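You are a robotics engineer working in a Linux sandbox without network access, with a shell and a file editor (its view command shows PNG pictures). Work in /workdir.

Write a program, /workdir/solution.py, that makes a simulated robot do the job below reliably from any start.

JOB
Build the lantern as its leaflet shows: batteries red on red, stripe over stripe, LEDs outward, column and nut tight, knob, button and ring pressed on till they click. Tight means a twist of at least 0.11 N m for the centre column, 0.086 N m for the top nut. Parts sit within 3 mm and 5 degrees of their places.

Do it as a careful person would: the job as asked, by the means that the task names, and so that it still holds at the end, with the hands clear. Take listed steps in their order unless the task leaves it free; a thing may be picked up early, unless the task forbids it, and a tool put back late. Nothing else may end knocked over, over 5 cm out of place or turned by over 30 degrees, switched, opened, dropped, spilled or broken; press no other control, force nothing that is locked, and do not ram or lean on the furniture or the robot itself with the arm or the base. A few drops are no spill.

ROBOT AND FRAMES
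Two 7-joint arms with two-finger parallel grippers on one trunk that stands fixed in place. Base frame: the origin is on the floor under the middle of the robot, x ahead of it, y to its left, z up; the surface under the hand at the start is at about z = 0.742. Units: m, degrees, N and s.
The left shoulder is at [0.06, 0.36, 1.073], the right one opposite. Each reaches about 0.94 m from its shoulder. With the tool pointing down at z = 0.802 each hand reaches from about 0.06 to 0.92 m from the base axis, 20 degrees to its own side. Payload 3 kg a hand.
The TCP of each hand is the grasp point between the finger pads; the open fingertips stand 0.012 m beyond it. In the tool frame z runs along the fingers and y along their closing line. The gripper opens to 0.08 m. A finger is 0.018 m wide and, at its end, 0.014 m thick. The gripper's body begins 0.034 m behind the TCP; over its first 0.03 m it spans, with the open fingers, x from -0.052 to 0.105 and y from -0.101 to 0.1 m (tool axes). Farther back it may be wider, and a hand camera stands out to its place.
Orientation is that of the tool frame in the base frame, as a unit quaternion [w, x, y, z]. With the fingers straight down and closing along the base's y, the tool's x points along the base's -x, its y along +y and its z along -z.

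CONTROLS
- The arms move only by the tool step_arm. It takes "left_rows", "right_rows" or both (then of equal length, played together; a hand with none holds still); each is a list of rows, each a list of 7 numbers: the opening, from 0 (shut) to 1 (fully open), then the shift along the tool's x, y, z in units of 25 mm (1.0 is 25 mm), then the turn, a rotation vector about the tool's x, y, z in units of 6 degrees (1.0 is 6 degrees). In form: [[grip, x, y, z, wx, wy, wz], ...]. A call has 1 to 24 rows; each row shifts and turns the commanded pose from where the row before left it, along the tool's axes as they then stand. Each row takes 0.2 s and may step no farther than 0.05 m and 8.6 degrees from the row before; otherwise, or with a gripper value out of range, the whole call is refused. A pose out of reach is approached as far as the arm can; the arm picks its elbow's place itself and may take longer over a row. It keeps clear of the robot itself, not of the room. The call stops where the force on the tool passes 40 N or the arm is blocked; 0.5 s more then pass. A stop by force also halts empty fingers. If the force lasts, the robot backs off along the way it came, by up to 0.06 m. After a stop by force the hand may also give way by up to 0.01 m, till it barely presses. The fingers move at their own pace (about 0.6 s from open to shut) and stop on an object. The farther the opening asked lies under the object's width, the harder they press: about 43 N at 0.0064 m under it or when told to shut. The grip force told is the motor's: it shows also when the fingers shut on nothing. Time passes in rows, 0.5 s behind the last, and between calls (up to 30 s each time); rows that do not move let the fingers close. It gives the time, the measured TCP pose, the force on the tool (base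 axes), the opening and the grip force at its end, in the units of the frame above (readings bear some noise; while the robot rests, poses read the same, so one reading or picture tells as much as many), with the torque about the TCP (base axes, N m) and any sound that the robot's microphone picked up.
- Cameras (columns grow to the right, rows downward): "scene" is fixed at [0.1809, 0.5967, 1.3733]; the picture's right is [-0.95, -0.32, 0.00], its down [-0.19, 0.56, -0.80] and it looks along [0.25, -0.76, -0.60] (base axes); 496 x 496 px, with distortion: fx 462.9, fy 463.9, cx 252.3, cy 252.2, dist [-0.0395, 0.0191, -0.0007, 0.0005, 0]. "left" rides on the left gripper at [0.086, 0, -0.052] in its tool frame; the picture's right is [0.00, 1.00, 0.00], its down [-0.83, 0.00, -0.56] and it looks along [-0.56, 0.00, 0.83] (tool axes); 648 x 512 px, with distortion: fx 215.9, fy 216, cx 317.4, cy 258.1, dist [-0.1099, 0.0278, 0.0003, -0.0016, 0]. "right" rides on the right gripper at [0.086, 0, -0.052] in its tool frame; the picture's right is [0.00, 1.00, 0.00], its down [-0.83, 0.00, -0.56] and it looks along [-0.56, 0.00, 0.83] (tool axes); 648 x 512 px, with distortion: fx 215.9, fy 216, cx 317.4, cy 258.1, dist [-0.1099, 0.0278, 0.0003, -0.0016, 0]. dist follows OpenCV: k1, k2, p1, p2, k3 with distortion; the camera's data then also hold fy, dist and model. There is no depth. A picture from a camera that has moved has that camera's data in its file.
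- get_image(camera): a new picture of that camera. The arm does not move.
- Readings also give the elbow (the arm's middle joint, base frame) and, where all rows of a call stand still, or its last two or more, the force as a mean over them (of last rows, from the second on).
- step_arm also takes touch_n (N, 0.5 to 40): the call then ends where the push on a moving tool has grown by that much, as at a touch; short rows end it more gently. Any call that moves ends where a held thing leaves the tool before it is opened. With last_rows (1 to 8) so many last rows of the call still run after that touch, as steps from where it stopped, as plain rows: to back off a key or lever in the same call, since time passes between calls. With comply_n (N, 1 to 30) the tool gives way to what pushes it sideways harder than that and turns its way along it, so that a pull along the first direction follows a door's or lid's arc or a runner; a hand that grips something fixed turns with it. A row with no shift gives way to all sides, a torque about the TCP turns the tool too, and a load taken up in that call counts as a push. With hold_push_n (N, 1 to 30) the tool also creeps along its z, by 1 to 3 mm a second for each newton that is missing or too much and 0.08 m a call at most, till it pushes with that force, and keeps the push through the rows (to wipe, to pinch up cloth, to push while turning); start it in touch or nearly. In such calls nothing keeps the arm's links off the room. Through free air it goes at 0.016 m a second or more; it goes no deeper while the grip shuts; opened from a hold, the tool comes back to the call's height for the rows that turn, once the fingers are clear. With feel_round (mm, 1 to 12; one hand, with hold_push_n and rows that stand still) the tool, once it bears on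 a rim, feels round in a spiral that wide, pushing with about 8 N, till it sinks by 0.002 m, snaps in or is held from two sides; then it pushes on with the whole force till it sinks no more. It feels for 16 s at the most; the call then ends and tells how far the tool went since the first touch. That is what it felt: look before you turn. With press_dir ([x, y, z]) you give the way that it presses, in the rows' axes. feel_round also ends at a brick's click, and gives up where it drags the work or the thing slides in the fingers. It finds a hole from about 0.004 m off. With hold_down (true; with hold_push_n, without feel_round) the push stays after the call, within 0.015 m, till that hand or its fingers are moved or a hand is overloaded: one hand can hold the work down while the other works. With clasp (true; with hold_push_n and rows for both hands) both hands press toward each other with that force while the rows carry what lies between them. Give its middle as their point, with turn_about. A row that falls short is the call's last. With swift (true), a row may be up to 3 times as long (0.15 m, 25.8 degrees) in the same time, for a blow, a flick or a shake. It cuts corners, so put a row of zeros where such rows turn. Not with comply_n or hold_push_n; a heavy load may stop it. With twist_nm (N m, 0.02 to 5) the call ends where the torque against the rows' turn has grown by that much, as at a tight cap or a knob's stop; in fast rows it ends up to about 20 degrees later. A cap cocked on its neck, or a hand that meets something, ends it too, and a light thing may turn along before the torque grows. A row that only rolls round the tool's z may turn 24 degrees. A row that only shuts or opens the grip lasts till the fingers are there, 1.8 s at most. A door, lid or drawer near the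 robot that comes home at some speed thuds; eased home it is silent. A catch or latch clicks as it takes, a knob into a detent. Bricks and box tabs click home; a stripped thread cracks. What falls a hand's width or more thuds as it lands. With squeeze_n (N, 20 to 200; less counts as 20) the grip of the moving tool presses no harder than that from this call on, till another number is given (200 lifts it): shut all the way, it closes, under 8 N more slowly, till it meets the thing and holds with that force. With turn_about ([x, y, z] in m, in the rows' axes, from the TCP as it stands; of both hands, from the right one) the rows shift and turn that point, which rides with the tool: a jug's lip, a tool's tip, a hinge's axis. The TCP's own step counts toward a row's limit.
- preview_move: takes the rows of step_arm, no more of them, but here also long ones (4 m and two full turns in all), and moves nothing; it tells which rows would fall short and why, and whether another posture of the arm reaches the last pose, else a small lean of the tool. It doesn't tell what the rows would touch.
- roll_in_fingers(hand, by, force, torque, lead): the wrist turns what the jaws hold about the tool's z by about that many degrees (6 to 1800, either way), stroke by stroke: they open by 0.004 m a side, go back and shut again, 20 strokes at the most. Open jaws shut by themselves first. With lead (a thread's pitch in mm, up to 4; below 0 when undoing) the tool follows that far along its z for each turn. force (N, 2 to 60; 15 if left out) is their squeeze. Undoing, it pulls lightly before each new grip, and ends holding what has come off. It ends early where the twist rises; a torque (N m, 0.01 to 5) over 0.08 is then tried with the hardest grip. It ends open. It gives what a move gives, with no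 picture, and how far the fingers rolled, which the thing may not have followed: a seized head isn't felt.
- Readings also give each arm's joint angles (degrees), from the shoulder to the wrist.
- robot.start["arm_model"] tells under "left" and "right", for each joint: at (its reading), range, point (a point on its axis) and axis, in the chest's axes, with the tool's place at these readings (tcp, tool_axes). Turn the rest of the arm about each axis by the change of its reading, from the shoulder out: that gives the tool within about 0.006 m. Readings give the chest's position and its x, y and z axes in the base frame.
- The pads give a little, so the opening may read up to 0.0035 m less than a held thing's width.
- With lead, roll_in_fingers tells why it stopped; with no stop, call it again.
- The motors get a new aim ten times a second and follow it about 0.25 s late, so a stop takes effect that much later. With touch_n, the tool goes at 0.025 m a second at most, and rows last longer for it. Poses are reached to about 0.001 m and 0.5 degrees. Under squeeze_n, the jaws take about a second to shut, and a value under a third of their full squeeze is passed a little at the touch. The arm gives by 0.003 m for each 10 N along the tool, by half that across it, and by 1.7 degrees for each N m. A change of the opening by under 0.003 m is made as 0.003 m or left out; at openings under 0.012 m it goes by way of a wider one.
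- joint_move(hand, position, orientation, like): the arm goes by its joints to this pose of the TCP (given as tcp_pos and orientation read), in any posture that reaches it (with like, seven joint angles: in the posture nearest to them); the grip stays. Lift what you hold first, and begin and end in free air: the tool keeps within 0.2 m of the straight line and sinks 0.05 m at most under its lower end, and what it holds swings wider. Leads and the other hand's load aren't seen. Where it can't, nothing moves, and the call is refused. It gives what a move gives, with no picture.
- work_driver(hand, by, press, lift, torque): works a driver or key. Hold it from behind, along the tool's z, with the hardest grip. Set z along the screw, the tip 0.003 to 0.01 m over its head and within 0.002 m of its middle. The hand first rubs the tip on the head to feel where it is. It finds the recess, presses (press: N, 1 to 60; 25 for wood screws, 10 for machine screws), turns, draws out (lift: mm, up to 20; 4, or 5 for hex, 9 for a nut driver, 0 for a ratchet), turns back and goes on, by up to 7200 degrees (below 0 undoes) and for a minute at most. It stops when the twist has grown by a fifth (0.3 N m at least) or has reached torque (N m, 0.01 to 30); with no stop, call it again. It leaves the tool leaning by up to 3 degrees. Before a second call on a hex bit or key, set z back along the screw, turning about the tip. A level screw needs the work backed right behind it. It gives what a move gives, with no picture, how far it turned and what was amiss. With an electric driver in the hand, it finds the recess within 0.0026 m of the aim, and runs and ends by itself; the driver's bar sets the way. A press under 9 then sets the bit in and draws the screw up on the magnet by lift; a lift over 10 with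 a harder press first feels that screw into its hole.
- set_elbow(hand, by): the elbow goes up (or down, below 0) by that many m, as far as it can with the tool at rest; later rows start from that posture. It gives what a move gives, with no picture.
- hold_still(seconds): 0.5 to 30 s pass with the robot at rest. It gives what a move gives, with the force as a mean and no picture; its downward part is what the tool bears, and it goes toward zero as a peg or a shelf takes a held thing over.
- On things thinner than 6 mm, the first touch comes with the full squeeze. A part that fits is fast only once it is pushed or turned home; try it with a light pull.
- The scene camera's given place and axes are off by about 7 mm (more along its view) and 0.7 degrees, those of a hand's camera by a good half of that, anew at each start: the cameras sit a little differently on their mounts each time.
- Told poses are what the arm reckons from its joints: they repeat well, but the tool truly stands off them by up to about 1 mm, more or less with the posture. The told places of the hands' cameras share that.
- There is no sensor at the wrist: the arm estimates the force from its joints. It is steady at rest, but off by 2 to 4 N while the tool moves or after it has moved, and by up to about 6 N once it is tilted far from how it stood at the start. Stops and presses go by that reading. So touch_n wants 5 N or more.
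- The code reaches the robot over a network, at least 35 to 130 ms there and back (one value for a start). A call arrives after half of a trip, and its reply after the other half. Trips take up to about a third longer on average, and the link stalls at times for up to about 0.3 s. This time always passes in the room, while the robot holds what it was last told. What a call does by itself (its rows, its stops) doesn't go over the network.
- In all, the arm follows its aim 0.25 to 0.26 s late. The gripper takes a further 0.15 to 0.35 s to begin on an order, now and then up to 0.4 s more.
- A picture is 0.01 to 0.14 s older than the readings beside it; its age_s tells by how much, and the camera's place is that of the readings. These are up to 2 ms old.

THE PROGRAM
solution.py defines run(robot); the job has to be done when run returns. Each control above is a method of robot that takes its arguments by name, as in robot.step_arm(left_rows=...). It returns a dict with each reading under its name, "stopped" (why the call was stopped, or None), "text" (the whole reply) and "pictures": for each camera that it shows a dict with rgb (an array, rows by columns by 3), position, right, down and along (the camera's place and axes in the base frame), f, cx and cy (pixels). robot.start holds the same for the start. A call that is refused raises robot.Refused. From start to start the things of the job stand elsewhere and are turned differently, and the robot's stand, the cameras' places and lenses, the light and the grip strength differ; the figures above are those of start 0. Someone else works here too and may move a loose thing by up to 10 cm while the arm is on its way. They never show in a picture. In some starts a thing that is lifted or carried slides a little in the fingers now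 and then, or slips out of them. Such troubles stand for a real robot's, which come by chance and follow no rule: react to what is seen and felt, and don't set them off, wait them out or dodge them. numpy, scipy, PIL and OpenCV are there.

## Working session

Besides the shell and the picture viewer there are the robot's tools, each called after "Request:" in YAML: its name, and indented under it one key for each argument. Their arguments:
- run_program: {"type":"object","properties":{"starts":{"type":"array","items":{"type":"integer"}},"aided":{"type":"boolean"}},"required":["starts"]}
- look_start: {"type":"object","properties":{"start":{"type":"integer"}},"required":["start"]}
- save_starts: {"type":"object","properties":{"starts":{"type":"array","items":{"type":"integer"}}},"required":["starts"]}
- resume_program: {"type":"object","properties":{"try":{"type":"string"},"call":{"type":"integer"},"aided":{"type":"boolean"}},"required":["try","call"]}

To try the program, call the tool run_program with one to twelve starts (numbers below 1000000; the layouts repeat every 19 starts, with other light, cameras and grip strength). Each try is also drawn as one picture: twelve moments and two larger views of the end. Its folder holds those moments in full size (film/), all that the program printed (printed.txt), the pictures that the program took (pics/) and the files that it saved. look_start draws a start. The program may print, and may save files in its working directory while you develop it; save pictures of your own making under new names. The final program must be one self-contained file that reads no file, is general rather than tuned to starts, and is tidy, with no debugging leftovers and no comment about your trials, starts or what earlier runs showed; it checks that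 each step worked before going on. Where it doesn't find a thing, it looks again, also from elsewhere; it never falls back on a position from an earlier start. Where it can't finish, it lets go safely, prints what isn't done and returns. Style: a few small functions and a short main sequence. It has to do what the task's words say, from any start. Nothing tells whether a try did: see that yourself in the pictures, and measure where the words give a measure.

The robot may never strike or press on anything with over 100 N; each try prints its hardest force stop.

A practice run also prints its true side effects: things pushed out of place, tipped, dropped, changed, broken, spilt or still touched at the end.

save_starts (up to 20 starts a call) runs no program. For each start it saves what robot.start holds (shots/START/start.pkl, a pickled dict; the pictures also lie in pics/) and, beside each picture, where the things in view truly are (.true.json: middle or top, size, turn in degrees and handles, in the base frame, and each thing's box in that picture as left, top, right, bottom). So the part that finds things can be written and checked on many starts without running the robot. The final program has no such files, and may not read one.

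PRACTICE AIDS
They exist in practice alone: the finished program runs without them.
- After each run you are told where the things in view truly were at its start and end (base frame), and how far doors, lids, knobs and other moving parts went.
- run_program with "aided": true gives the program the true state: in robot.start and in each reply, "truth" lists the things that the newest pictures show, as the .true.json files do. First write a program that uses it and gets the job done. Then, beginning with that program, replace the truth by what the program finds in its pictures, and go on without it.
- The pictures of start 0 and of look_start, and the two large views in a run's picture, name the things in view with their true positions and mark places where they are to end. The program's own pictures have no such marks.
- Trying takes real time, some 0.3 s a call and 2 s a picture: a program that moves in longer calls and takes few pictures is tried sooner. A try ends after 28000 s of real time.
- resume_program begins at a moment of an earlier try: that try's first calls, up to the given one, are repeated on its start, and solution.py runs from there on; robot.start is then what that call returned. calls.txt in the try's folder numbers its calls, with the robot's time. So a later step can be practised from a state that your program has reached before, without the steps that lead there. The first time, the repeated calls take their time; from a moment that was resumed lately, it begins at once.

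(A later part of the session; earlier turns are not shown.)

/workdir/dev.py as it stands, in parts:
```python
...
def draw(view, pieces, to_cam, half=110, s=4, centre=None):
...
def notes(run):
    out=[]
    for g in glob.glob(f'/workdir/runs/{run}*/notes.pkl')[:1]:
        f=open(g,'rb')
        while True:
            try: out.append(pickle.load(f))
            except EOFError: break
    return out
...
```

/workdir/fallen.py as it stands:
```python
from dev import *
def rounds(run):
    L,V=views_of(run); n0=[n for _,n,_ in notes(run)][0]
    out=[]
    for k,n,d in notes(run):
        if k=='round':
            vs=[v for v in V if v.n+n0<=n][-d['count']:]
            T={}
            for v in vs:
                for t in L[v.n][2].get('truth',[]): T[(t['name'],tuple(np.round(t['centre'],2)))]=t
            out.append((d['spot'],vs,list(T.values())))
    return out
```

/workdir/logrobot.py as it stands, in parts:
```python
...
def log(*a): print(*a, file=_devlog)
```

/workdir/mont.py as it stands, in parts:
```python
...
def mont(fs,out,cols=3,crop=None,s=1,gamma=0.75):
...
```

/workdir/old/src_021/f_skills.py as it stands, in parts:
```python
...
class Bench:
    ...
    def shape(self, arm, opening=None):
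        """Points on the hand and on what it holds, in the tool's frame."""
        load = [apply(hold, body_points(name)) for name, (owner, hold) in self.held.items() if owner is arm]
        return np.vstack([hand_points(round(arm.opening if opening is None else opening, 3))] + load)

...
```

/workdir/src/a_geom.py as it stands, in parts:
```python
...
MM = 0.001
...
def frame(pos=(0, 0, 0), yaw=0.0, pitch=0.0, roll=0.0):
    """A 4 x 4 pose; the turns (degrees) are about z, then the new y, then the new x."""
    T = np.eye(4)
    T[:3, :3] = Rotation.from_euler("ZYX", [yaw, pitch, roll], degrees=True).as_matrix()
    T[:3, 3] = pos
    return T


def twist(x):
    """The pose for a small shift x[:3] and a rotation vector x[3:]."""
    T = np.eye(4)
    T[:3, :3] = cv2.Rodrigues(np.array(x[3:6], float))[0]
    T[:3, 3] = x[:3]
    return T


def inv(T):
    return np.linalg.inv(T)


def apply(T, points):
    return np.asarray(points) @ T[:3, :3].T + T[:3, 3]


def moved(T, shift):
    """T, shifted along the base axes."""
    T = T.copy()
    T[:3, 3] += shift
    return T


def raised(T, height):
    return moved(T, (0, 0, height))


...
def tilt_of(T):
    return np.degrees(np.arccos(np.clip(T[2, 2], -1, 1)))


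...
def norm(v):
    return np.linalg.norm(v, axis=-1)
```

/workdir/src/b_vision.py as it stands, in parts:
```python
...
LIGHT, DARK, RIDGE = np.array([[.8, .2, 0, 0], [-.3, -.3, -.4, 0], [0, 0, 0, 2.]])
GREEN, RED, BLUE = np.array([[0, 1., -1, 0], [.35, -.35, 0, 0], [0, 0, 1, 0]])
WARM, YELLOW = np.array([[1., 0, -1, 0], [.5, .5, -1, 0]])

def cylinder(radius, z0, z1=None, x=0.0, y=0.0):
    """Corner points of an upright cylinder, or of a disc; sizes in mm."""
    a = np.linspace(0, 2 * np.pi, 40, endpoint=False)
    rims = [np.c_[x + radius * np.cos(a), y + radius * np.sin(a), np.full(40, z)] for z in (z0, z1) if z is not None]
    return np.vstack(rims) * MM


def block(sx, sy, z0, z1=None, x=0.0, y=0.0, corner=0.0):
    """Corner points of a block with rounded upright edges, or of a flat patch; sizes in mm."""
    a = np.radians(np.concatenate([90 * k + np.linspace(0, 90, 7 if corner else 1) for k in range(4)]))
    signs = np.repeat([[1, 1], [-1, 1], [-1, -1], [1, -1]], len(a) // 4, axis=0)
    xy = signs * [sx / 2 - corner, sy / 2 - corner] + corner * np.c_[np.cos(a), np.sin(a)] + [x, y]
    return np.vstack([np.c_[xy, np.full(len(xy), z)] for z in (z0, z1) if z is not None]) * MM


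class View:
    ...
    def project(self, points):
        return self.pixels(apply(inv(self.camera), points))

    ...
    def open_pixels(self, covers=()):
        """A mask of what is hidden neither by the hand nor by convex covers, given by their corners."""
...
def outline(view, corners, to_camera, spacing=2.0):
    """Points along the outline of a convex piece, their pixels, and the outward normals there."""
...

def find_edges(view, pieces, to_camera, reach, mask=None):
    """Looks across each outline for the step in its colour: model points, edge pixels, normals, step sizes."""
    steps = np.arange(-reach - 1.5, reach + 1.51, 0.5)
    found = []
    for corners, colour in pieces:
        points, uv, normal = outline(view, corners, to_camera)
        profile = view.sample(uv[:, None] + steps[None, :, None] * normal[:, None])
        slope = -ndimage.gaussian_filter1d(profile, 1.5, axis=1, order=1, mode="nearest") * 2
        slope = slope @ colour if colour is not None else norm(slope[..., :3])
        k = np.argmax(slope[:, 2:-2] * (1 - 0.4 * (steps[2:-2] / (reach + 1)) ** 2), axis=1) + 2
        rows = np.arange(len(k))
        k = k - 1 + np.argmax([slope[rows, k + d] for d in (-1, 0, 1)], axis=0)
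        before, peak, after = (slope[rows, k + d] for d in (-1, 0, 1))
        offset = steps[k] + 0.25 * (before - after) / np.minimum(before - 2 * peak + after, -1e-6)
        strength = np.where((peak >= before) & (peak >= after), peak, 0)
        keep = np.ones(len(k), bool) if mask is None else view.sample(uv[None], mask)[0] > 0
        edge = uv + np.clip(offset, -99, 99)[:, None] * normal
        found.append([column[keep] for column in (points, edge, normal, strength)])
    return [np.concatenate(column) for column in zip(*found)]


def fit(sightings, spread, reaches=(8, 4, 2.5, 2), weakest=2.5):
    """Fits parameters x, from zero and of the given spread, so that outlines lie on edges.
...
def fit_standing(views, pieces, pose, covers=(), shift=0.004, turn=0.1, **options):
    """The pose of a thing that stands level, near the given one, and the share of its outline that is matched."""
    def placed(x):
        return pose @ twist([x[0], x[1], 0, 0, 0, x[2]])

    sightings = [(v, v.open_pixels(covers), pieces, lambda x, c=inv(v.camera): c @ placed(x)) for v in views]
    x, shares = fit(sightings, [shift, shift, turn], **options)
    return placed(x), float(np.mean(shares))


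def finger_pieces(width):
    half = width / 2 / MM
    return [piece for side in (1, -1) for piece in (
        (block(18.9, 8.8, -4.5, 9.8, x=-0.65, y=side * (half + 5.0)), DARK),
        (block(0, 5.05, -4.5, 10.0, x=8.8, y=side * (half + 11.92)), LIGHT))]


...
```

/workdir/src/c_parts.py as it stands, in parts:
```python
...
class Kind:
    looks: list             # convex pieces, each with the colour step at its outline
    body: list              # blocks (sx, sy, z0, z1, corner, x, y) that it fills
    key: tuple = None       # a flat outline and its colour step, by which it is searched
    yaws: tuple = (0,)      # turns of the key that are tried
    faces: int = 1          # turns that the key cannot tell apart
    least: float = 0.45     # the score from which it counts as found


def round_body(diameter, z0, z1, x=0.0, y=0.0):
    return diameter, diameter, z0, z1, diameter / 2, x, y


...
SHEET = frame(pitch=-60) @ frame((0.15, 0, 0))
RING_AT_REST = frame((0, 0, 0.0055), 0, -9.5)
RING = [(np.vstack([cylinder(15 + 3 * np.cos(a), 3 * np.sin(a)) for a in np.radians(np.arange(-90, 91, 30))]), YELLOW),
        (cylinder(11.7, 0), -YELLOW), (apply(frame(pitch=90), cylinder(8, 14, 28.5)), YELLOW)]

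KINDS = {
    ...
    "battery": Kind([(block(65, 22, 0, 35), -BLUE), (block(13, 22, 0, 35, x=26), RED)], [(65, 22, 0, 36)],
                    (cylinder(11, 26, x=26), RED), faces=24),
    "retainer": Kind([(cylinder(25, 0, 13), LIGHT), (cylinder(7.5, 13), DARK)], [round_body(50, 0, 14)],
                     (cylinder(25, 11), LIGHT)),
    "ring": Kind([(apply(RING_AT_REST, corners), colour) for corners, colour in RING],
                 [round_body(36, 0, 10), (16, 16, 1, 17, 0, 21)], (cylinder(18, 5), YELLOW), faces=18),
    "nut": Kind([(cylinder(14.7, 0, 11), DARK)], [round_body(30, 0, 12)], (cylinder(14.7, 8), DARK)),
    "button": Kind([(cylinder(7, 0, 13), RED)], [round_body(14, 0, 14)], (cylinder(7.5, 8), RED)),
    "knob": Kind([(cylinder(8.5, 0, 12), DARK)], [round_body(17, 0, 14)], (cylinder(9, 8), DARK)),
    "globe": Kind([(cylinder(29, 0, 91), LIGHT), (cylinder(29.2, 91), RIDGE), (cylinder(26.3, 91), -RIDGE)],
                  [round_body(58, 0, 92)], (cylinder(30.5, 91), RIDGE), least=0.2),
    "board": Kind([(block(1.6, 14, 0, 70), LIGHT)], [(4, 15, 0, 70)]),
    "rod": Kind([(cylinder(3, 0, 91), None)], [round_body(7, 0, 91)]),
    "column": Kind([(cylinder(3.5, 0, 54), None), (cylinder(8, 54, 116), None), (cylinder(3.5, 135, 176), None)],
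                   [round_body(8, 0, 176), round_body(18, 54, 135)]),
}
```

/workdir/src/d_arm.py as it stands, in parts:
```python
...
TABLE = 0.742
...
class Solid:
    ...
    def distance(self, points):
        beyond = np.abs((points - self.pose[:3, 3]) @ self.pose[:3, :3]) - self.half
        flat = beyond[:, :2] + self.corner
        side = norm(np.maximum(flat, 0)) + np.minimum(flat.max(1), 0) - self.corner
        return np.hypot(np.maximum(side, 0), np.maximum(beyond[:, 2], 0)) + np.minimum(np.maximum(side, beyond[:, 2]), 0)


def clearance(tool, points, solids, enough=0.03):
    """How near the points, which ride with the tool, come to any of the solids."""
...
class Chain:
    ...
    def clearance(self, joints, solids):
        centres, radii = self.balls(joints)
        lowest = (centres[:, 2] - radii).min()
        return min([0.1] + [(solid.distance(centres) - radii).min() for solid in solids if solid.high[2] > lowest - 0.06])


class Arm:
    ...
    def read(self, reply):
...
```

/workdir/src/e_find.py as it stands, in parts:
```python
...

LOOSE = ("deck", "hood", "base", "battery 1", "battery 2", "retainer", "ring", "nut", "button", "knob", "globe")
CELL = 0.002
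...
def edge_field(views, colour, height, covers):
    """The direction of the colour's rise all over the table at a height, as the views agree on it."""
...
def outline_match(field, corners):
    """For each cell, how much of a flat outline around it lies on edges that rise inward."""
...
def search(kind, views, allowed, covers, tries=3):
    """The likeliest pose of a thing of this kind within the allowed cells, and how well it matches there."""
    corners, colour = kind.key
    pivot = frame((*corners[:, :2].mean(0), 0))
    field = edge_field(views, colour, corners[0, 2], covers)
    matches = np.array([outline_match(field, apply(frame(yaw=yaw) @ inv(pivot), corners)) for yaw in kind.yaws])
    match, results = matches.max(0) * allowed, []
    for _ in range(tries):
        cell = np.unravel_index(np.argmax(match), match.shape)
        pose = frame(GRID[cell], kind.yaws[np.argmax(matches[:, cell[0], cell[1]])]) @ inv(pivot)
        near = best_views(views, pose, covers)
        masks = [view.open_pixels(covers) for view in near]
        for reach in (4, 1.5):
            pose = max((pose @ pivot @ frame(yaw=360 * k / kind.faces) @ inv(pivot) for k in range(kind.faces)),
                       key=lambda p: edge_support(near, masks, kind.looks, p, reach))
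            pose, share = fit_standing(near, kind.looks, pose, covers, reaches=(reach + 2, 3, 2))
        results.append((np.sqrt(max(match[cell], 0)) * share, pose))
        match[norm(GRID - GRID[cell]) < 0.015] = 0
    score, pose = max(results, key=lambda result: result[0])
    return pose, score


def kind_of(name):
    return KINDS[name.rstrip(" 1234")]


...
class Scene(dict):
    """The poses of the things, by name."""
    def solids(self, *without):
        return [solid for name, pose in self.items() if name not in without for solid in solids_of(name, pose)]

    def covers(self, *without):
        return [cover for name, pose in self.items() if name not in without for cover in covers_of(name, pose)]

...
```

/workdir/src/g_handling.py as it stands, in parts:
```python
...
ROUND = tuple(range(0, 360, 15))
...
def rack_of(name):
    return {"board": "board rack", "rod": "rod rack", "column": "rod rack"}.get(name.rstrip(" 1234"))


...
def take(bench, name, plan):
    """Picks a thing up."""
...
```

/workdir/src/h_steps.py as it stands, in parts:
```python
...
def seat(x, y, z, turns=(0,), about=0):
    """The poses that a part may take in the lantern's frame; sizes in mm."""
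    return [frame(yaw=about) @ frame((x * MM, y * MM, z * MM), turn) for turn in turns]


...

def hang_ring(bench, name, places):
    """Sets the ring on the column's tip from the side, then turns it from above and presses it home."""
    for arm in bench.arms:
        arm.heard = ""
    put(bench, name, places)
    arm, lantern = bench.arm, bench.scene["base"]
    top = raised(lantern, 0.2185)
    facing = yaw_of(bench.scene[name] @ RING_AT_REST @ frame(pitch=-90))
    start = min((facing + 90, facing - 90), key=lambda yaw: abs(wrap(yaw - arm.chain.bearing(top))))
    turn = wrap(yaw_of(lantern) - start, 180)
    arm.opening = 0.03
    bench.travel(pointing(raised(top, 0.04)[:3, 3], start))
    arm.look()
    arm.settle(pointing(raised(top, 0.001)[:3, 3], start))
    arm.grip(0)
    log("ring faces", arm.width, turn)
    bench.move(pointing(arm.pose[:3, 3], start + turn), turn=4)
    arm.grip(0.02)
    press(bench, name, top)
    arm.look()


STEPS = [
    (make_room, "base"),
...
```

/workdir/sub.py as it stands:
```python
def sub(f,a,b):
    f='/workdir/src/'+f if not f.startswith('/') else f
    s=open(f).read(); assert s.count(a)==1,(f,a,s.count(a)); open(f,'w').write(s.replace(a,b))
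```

View /workdir/tmp/m.png

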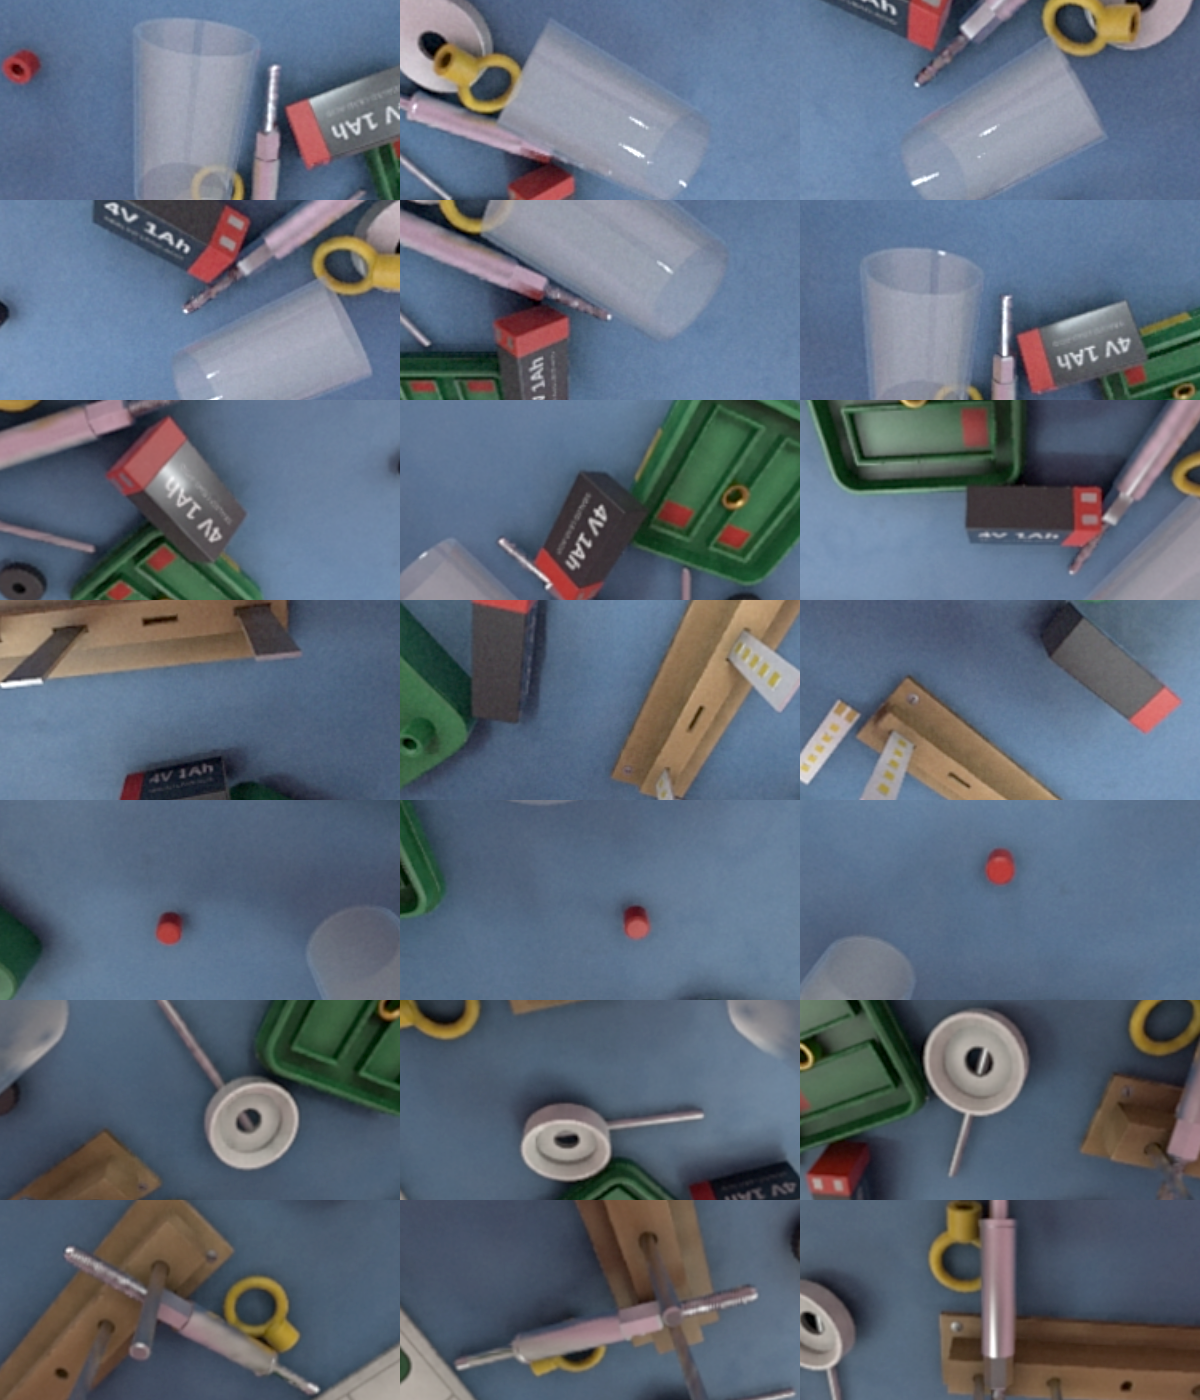

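```bash
cd /workdir && python3 - <<'E'
from sub import sub
# one-sided patches, world-frame standing fit
sub('b_vision.py','''WARM, YELLOW = np.array([[1., 0, -1, 0], [.5, .5, -1, 0]])''','''WARM, YELLOW, BARE = np.array([[1., 0, -1, 0], [.5, .5, -1, 0], [.9, 0, -.5, 0]])''')
sub('b_vision.py','''def find_edges(view, pieces, to_camera, reach, mask=None):''','''def faces_away(corners, to_camera):
    """Whether a piece is a flat patch that is seen from behind."""
    normal = np.cross(corners[1] - corners[0], corners[-1] - corners[0])
    flat = np.abs((corners - corners[0]) @ normal).max() < 1e-6 * norm(normal)
    return flat and apply(to_camera, corners[0]) @ (to_camera[:3, :3] @ normal) > 0


def find_edges(view, pieces, to_camera, reach, mask=None):''')
sub('b_vision.py','''        edge = uv + np.clip''','''        keep &= not faces_away(corners, to_camera)
        edge = uv + np.clip''')
sub('b_vision.py','''        return pose @ twist([x[0], x[1], 0, 0, 0, x[2]])

    sightings''','''        return nudged(pose, [x[0], x[1], 0, 0, 0, x[2]])

    sightings''')
sub('b_vision.py','''    """The pose of a thing that stands level, near the given one,''','''    """The pose of a thing that has slid or turned a little on the table,''')
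sub('b_vision.py','(block(0, 5.05,','(block(0.02, 5.05,')
sub('a_geom.py','''def raised(T, height):''','''def nudged(T, x, about=(0, 0, 0)):
    """T, shifted by x[:3] and turned by x[3:] along the base axes, about one of its points."""
    pivot = frame(apply(T, about))
    return pivot @ twist(x) @ inv(pivot) @ T


def raised(T, height):''')
sub('c_parts.py','''    least: float = 0.45     # the score from which it counts as found
''','''    least: float = 0.45     # the score from which it counts as found
    marks: tuple = ()       # further pieces that tell how it lies after a fall
    rest: tuple = (0, 0, 0, 0, 0, 0)    # how it lies on the table: shift (mm), yaw, pitch and roll
''')
sub('c_parts.py','''RING_AT_REST = frame((0, 0, 0.0055), 0, -9.5)
RING = [(np.vstack([cylinder(15 + 3 * np.cos(a), 3 * np.sin(a)) for a in np.radians(np.arange(-90, 91, 30))]), YELLOW),
        (cylinder(11.7, 0), -YELLOW), (apply(frame(pitch=90), cylinder(8, 14, 28.5)), YELLOW)]
''','''EYE, FRONT, UNDER = frame((0, 0, 0.0285), roll=90), frame(pitch=-90), frame(roll=180)
TORUS = np.vstack([cylinder(15 + 3 * np.cos(a), 3 * np.sin(a)) for a in np.radians(np.arange(-90, 91, 30))])
''')
sub('c_parts.py','''    "ring": Kind([(apply(RING_AT_REST, corners), colour) for corners, colour in RING],
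                 [round_body(36, 0, 10), (16, 16, 1, 17, 0, 21)], (cylinder(18, 5), YELLOW), faces=18),''',
'''    "ring": Kind([(apply(EYE, TORUS), YELLOW), (apply(EYE, cylinder(11.7, -0.1, 0.1)), -YELLOW), (cylinder(8, 0, 14.5), YELLOW)],
                 [round_body(16, 0, 15), (36, 6, 10.5, 46.5)], (cylinder(18, 5), YELLOW), faces=18,
                 rest=(0, 28.1, 10.2, 0, 0, 99.5)),''')
sub('c_parts.py','''(cylinder(11, 26, x=26), RED), faces=24),''','''(cylinder(11, 26, x=26), RED), faces=24,
                    marks=[(block(7, 5, 35.2, x=26, y=y), -WARM) for y in (5, -5)]),''')
sub('c_parts.py','''                     (cylinder(25, 11), LIGHT)),''','''                     (cylinder(25, 11), LIGHT), marks=[(apply(UNDER, cylinder(21, 0)), DARK), (apply(UNDER, cylinder(7.5, -10)), DARK)]),''')
sub('c_parts.py','''(cylinder(7.5, 8), RED)),''','''(cylinder(7.5, 8), RED),
                   marks=[(apply(UNDER, cylinder(3.2, 0)), -LIGHT)]),''')
sub('c_parts.py','''(cylinder(9, 8), DARK)),''','''(cylinder(9, 8), DARK),
                 marks=[(apply(UNDER, cylinder(3.2, 0)), DARK)]),''')
sub('c_parts.py','''    "board": Kind([(block(1.6, 14, 0, 70), LIGHT)], [(4, 15, 0, 70)]),
    "rod": Kind([(cylinder(3, 0, 91), None)], [round_body(7, 0, 91)]),
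    "column": Kind([(cylinder(3.5, 0, 54), None), (cylinder(8, 54, 116), None), (cylinder(3.5, 135, 176), None)],
''','''    "board": Kind([(block(1.6, 14, 0, 70), BARE)], [(4, 15, 0, 70)],
                  marks=[(apply(FRONT, block(5, 5, 1.4, x=z)), YELLOW) for z in range(18, 59, 10)]
                  + [(apply(FRONT, block(9, 4.5, 0.8, x=5, y=y)), YELLOW) for y in (3.3, -3.3)]),
    "rod": Kind([(cylinder(3, 0, 91), BARE)], [round_body(7, 0, 91)]),
    "column": Kind([(cylinder(3.5, 0, 53), BARE), (cylinder(8, 53, 119), BARE), (cylinder(6.5, 119, 137), BARE),
                    (cylinder(3.5, 137, 176), BARE)],
''')
sub('c_parts.py','round_body(18, 54, 135)','round_body(18, 53, 137)')
sub('e_find.py','''    pivot = frame((*corners[:, :2].mean(0), 0))
    field = edge_field(views, colour, corners[0, 2], covers)
    matches = np.array([outline_match(field, apply(frame(yaw=yaw) @ inv(pivot), corners)) for yaw in kind.yaws])
''','''    middle = frame((*corners[:, :2].mean(0), 0))
    pivot = inv(frame(np.array(kind.rest[:3]) * MM, *kind.rest[3:])) @ middle
    field = edge_field(views, colour, corners[0, 2], covers)
    matches = np.array([outline_match(field, apply(frame(yaw=yaw) @ inv(middle), corners)) for yaw in kind.yaws])
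''')
open('/workdir/src/e_gfall.py','w').write('''# ---------------------------------------------------------------- finding things that have fallen

# A fallen thing lies on one of its sides or leans, and may be turned end for end.
FALLS = [frame(yaw=yaw, pitch=pitch, roll=roll) @ side for side in (np.eye(4), frame(pitch=90), frame(roll=90))
         for yaw in np.arange(0, 360, 7.5) for pitch, roll in ((0, 0), (11, 0), (22, 0), (36, 0), (0, 11), (0, 22), (0, 36))]
FLIPS = [np.eye(4), frame(yaw=180), frame(pitch=180), frame(roll=180)]


def corners_of(pieces):
    return np.vstack([corners for corners, _ in pieces])


def middle_of(pieces):
    return (corners_of(pieces).min(0) + corners_of(pieces).max(0)) / 2


def edge_maps(view, colour, mask):
    """For each of 16 outward directions, how well each pixel would do as a point of an outline."""
    down, right = np.gradient(cv2.GaussianBlur(view.image @ colour.astype(np.float32), (0, 0), 1.0))
    size = np.sqrt(down ** 2 + right ** 2 + 2.5 ** 2)
    maps = [np.clip(-(right * np.cos(a) + down * np.sin(a)) / size, 0, 1) ** 3 for a in np.arange(16) * np.pi / 8]
    maps = [cv2.GaussianBlur(cv2.dilate(m.astype(np.float32), np.ones((5, 5))), (0, 0), 1.0) for m in maps]
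    return np.where(mask > 0, maps, 0.25).astype(np.float32)


def rough_poses(pieces, views, masks, feet):
    """Poses, best first, in which the outlines roughly lie on edges while the thing rests on one of the feet."""
    maps = [[edge_maps(view, colour, mask) for _, colour in pieces] for view, mask in zip(views, masks)]
    found, all_corners = [], corners_of(pieces)
    for fall in FALLS:
        turned = apply(fall, all_corners)
        pose, score = moved(fall, -turned[turned[:, 2] < turned[:, 2].min() + MM].mean(0)), 0
        for view, own in zip(views, maps):
            to_camera, (height, width) = inv(view.camera), view.image.shape[:2]
            centres = (apply(to_camera, feet) @ view.K.T).astype(np.float32)
            for (corners, _), edges in zip(pieces, own):
                points, _, normals = outline(view, corners, to_camera @ moved(pose, feet.mean(0)), 6.0)
                way = np.round(np.arctan2(normals[:, 1], normals[:, 0]) * 8 / np.pi).astype(np.int32) % 16
                u, v, w = centres.T[:, None] + (view.K @ to_camera[:3, :3] @ apply(pose, points).T).astype(np.float32)[..., None]
                w = np.maximum(w, 0.01)
                u, v = np.clip(u / w + 0.5, 0, width - 1).astype(np.int32), np.clip(v / w + 0.5, 0, height - 1).astype(np.int32)
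                score = score + (edges.take((way[:, None] * height + v) * width + u) - 0.4).sum(0)
        found += [(score[k], moved(pose, feet[k])) for k in np.argsort(score)[-2:]]
    return [pose for _, pose in sorted(found, key=lambda entry: -entry[0])]


def fit_fallen(views, masks, pieces, pose, reaches):
    """The pose, near the given one, in which a thing's outlines lie on edges, and by how many points more do than not."""
    middle = middle_of(pieces)
    x, _ = fit([(view, mask, pieces, lambda x, c=inv(view.camera): c @ nudged(pose, x, middle)) for view, mask in zip(views, masks)],
               [0.005] * 3 + [0.2] * 3, reaches)
    pose = nudged(pose, x, middle)
    steps = np.concatenate([find_edges(view, pieces, inv(view.camera) @ pose, 1.5, mask)[3] for view, mask in zip(views, masks)])
    return np.sum(np.clip(steps / 5, 0, 1) - 0.45), pose


def search_fallen(kind, views, covers, feet, solids, likely=()):
    """The likeliest pose of a thing that lies anyhow on one of the feet, and how well it matches there."""
    masks, pieces = [view.open_pixels(covers) for view in views], kind.looks + list(kind.marks)
    middle, starts = frame(middle_of(kind.looks)), []
    rough = [piece for piece in kind.looks if np.ptp(piece[0], axis=0).min() > MM][:4]
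    for pose in rough_poses(rough, views, masks, feet):
        extent = np.abs((pose[:3, :3] * np.ptp(corners_of(rough), axis=0)) @ pose[:3, :3].T)
        mark = np.r_[(pose @ middle)[:3, 3], extent.ravel() / 3]
        if len(starts) < 30 and all(norm(mark - other) > 0.007 for other, _ in starts) and clearance(pose @ middle, np.zeros((1, 3)), solids) > 0:
            starts.append((mark, pose))
    fits = sorted((fit_fallen(views, masks, rough, pose, (7, 4, 2.5)) for _, pose in starts), key=lambda entry: -entry[0])
    fits = [fit_fallen(views, masks, pieces, pose @ middle @ flip @ inv(middle), (4, 2.5, 2)) for _, pose in fits[:5] for flip in FLIPS]
    fits = [entry for entry in fits if clearance(entry[1] @ middle, np.zeros((1, 3)), solids) > 0]
    fits += [fit_fallen(views, masks, pieces, pose, (8, 5, 3, 2)) for pose in likely]
    log("fallen", [(round(s), (p @ middle)[:3, 3].round(3).tolist(), round(tilt_of(p))) for s, p in sorted(fits, key=lambda e: -e[0])[:0]])
    score, pose = max(fits, key=lambda entry: entry[0], default=(0, middle))
    count = sum(len(find_edges(view, pieces, inv(view.camera) @ pose, 1)[3]) for view in views)
    search_fallen.fits = fits
    return pose, score / count


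def footing(solids, x, y, half=0.1):
    """Points round a spot on which a thing could rest: on the table, and on top of the solids."""
    steps = np.arange(-half, half + MM, 0.004)
    table = np.stack(np.meshgrid(x + steps, y + steps, [TABLE]), -1).reshape(-1, 3)
    tops = [table[solid.distance(table * (1, 1, 0) + (0, 0, solid.pose[2, 3])) < 0] * (1, 1, 0) + (0, 0, solid.high[2] - MM)
            for solid in solids if solid.high[2] < TABLE + 0.165]
    return np.vstack([table] + tops)
''')
E
cat > fall_test.py <<'E'
from fallen import *
import time
CASES={'025':[('board 3',0),('rod 3',1),('column',2),('globe',3),('button',4),('ring',5),('battery 1',6),('retainer',5),('nut',1),('knob',4),('board 1',0)],
 '026':[('rod 3',0),('column',1),('board 1',2),('board 3',2),('battery 1',3),('globe',4),('button',5),('knob',0),('retainer',0)],
 '027':[('board 1',0),('board 3',1),('rod 3',2),('retainer',2),('column',4),('ring',4),('button',4),('battery 1',2)]}
ims=[]; only=sys.argv[1:]
for run,cases in CASES.items():
    R=rounds(run); src={'025':'024_start39','026':'024_start42','027':'024_start44'}[run]
    states=[d for k,n,d in notes(src) if k=='state']; first=Scene(states[0]['scene']); scene=Scene(states[-1]['scene'])
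    for name,k in cases:
        if only and name.split()[0] not in only: continue
        spot,vs,T=R[k]; t0=time.time()
        sc=Scene({n:p for n,p in scene.items() if n!=name and p[2,3]>0.7})
        twins=[n for n in sc if n.split()[0]!=name.split()[0]]
        pose,score=search_fallen(kind_of(name),vs,sc.covers(*twins),footing(sc.solids(),*spot),sc.solids(),[first[name]] if rack_of(name) else [])
        mid=middle_of(kind_of(name).looks); c=apply(pose,mid)
        F=sorted(search_fallen.fits,key=lambda e:-e[0])
        alt=[(round(s),round(norm(apply(p,mid)-c)*1000),round(np.degrees(np.arccos(np.clip(p[:3,2]@pose[:3,2],-1,1))))) for s,p in F if norm(apply(p,mid)-c)>0.004 or p[:3,2]@pose[:3,2]<0.97][:3]
        print(run,name,'%.2f'%score,round(F[0][0]),((c-[0,0,TABLE])*1000).round(1),'tilt %.0f'%tilt_of(pose),'low %.1f'%((apply(pose,corners_of(kind_of(name).looks))[:,2].min()-TABLE)*1000),alt,'%.0fs'%(time.time()-t0),flush=True)
        v=vs[1]; half=max(25,np.ptp(v.project(apply(pose,corners_of(kind_of(name).looks))),axis=0).max()*0.65)
        P=[p for p in kind_of(name).looks+list(kind_of(name).marks) if not faces_away(p[0],inv(v.camera)@pose)]
        im=draw(v,P,inv(v.camera)@pose,half,100/half); im=cv2.resize(im,(200,200)); cv2.putText(im,run+name,(2,12),0,0.4,(255,255,0),1); ims.append(im)
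mont(ims,'tmp/m.png',7,gamma=1)
E
python3 fall_test.py 2>&1 | grep -v '^fallen'
```

```text
Traceback (most recent call last):
  File "/workdir/fall_test.py", line 1, in <module>
    from fallen import *
  File "/workdir/fallen.py", line 1, in <module>
    from dev import *
  File "/workdir/dev.py", line 4, in <module>
    exec(compile(open(_f).read(), _f, 'exec'))
    ~~~~^^^^^^^^^^^^^^^^^^^^^^^^^^^^^^^^^^^^^^
  File "/workdir/src/h_steps.py", line 181, in <module>
    (hang_ring, "ring", [pose @ frame(pitch=90) @ inv(RING_AT_REST) for pose in seat(0, 0, 200.5, ROUND)]),
                                                      ^^^^^^^^^^^^
NameError: name 'RING_AT_REST' is not defined
```

```bash
cd /workdir && python3 - <<'E'
from sub import sub
s=open('src/h_steps.py').read()
a=s.index('def hang_ring'); b=s.index('STEPS = [')
s=s[:a]+s[b:]
s=s.replace('''    (hang_ring, "ring", [pose @ frame(pitch=90) @ inv(RING_AT_REST) for pose in seat(0, 0, 200.5, ROUND)]),''','''    (press_on, "ring", seat(0, 0, 172, (0, 180))),''')
open('src/h_steps.py','w').write(s)
E
python3 fall_test.py 2>&1 | grep -v '^fallen'
```

```text
025 board 3 0.55 291 [712.7 125.4   1.9] tilt 90 low 1.0 [(168, 0, 180), (164, 0, 180), (164, 0, 180)] 3s
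025 rod 3 0.54 161 [666.9 -76.5   0.7] tilt 90 low -2.4 [(161, 0, 180), (161, 0, 180), (160, 0, 180)] 3s
025 column 0.49 350 [605.5 -86.5   9. ] tilt 90 low 0.8 [(327, 1, 180), (327, 1, 180), (327, 1, 179)] 10s
025 globe 0.40 287 [526.3 -83.3  29.4] tilt 89 low -0.0 [(263, 1, 178), (260, 1, 178), (252, 0, 180)] 5s
025 button 0.54 81 [ 451.  -138.7    8.7] tilt 177 low 1.8 [(57, 0, 179), (57, 0, 179), (56, 0, 179)] 2s
025 ring 0.51 186 [ 584.5 -113.8   15.2] tilt 125 low -0.3 [(155, 2, 24), (155, 2, 24), (91, 6, 162)] 4s
025 battery 1 0.34 215 [585.9 -15.   20.1] tilt 44 low -0.3 [(182, 0, 178), (175, 3, 179), (120, 5, 46)] 6s
025 retainer 0.33 175 [ 600.7 -134.4   13.1] tilt 159 low -1.9 [(158, 5, 44), (158, 5, 44), (157, 5, 44)] 3s
025 nut 0.53 84 [701.9 -60.6   7.8] tilt 14 low -1.2 [(84, 0, 180), (84, 0, 180), (84, 1, 16)] 2s
025 knob 0.39 57 [ 582.2 -106.9   12. ] tilt 131 low 1.6 [(49, 1, 174), (49, 1, 174), (49, 131, 82)] 2s
025 board 1 0.55 291 [712.7 125.4   1.9] tilt 90 low 1.0 [(168, 0, 180), (164, 0, 180), (164, 0, 180)] 3s
026 rod 3 0.55 184 [ 581.4 -187.1   17. ] tilt 109 low -0.8 [(184, 0, 180), (184, 0, 180), (184, 0, 180)] 3s
026 column 0.31 261 [ 647.  -308.4   32.8] tilt 107 low 4.1 [(203, 1, 180), (203, 1, 180), (192, 3, 180)] 13s
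026 board 1 0.51 275 [638.4  61.    0.1] tilt 90 low -0.9 [(149, 1, 180), (145, 1, 180), (145, 1, 180)] 3s
026 board 3 0.51 275 [638.4  61.    0.1] tilt 90 low -0.9 [(149, 1, 180), (145, 1, 180), (145, 1, 180)] 3s
026 battery 1 0.36 196 [485.4 140.2  16.7] tilt 179 low -0.9 [(167, 0, 180), (166, 0, 180), (166, 0, 180)] 6s
026 globe 0.48 709 [ 475.1 -158.8   46.4] tilt 0 low 0.8 [(271, 0, 180), (271, 0, 180), (270, 0, 180)] 6s
026 button 0.54 50 [461.9 -47.    6.8] tilt 0 low 0.3 [(38, 0, 180), (38, 0, 180)] 2s
026 knob 0.47 51 [ 548.2 -226.9    7.2] tilt 2 low 1.0 [(43, 0, 180), (42, 0, 180)] 2s
026 retainer 0.52 203 [ 509.8 -209.5    7.3] tilt 1 low 0.3 [(174, 4, 20), (169, 4, 19), (168, 4, 19)] 4s
027 board 1 0.07 35 [584.8 435.6   6. ] tilt 90 low -1.1 [(33, 36, 179), (32, 0, 180), (32, 36, 0)] 3s
027 board 3 0.55 292 [586.4 203.4   0.9] tilt 90 low 0.0 [(168, 0, 180), (168, 0, 180), (167, 0, 180)] 3s
027 rod 3 0.31 111 [ 653.9 -118.    12.1] tilt 97 low 3.7 [(111, 0, 180), (111, 0, 180), (111, 0, 180)] 3s
027 retainer 0.54 304 [583.1 -12.4  13.3] tilt 167 low 1.4 [(270, 5, 20), (269, 5, 20), (154, 0, 178)] 3s
027 column 0.37 294 [ 616.4 -118.    26.2] tilt 75 low 0.0 [(260, 3, 179), (260, 3, 179), (248, 4, 177)] 12s
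027 ring 0.31 125 [629.  -99.6   6.3] tilt 98 low -0.4 [(69, 17, 55), (69, 17, 55), (12, 20, 129)] 5s
027 button 0.03 3 [645.6 -99.   10.6] tilt 102 low 2.4 [(-1, 1, 178), (-1, 1, 178), (-9, 28, 110)] 2s
027 battery 1 0.32 228 [481.1  50.9  17. ] tilt 3 low -1.7 [(185, 1, 178), (182, 1, 178), (178, 1, 179)] 6s
```

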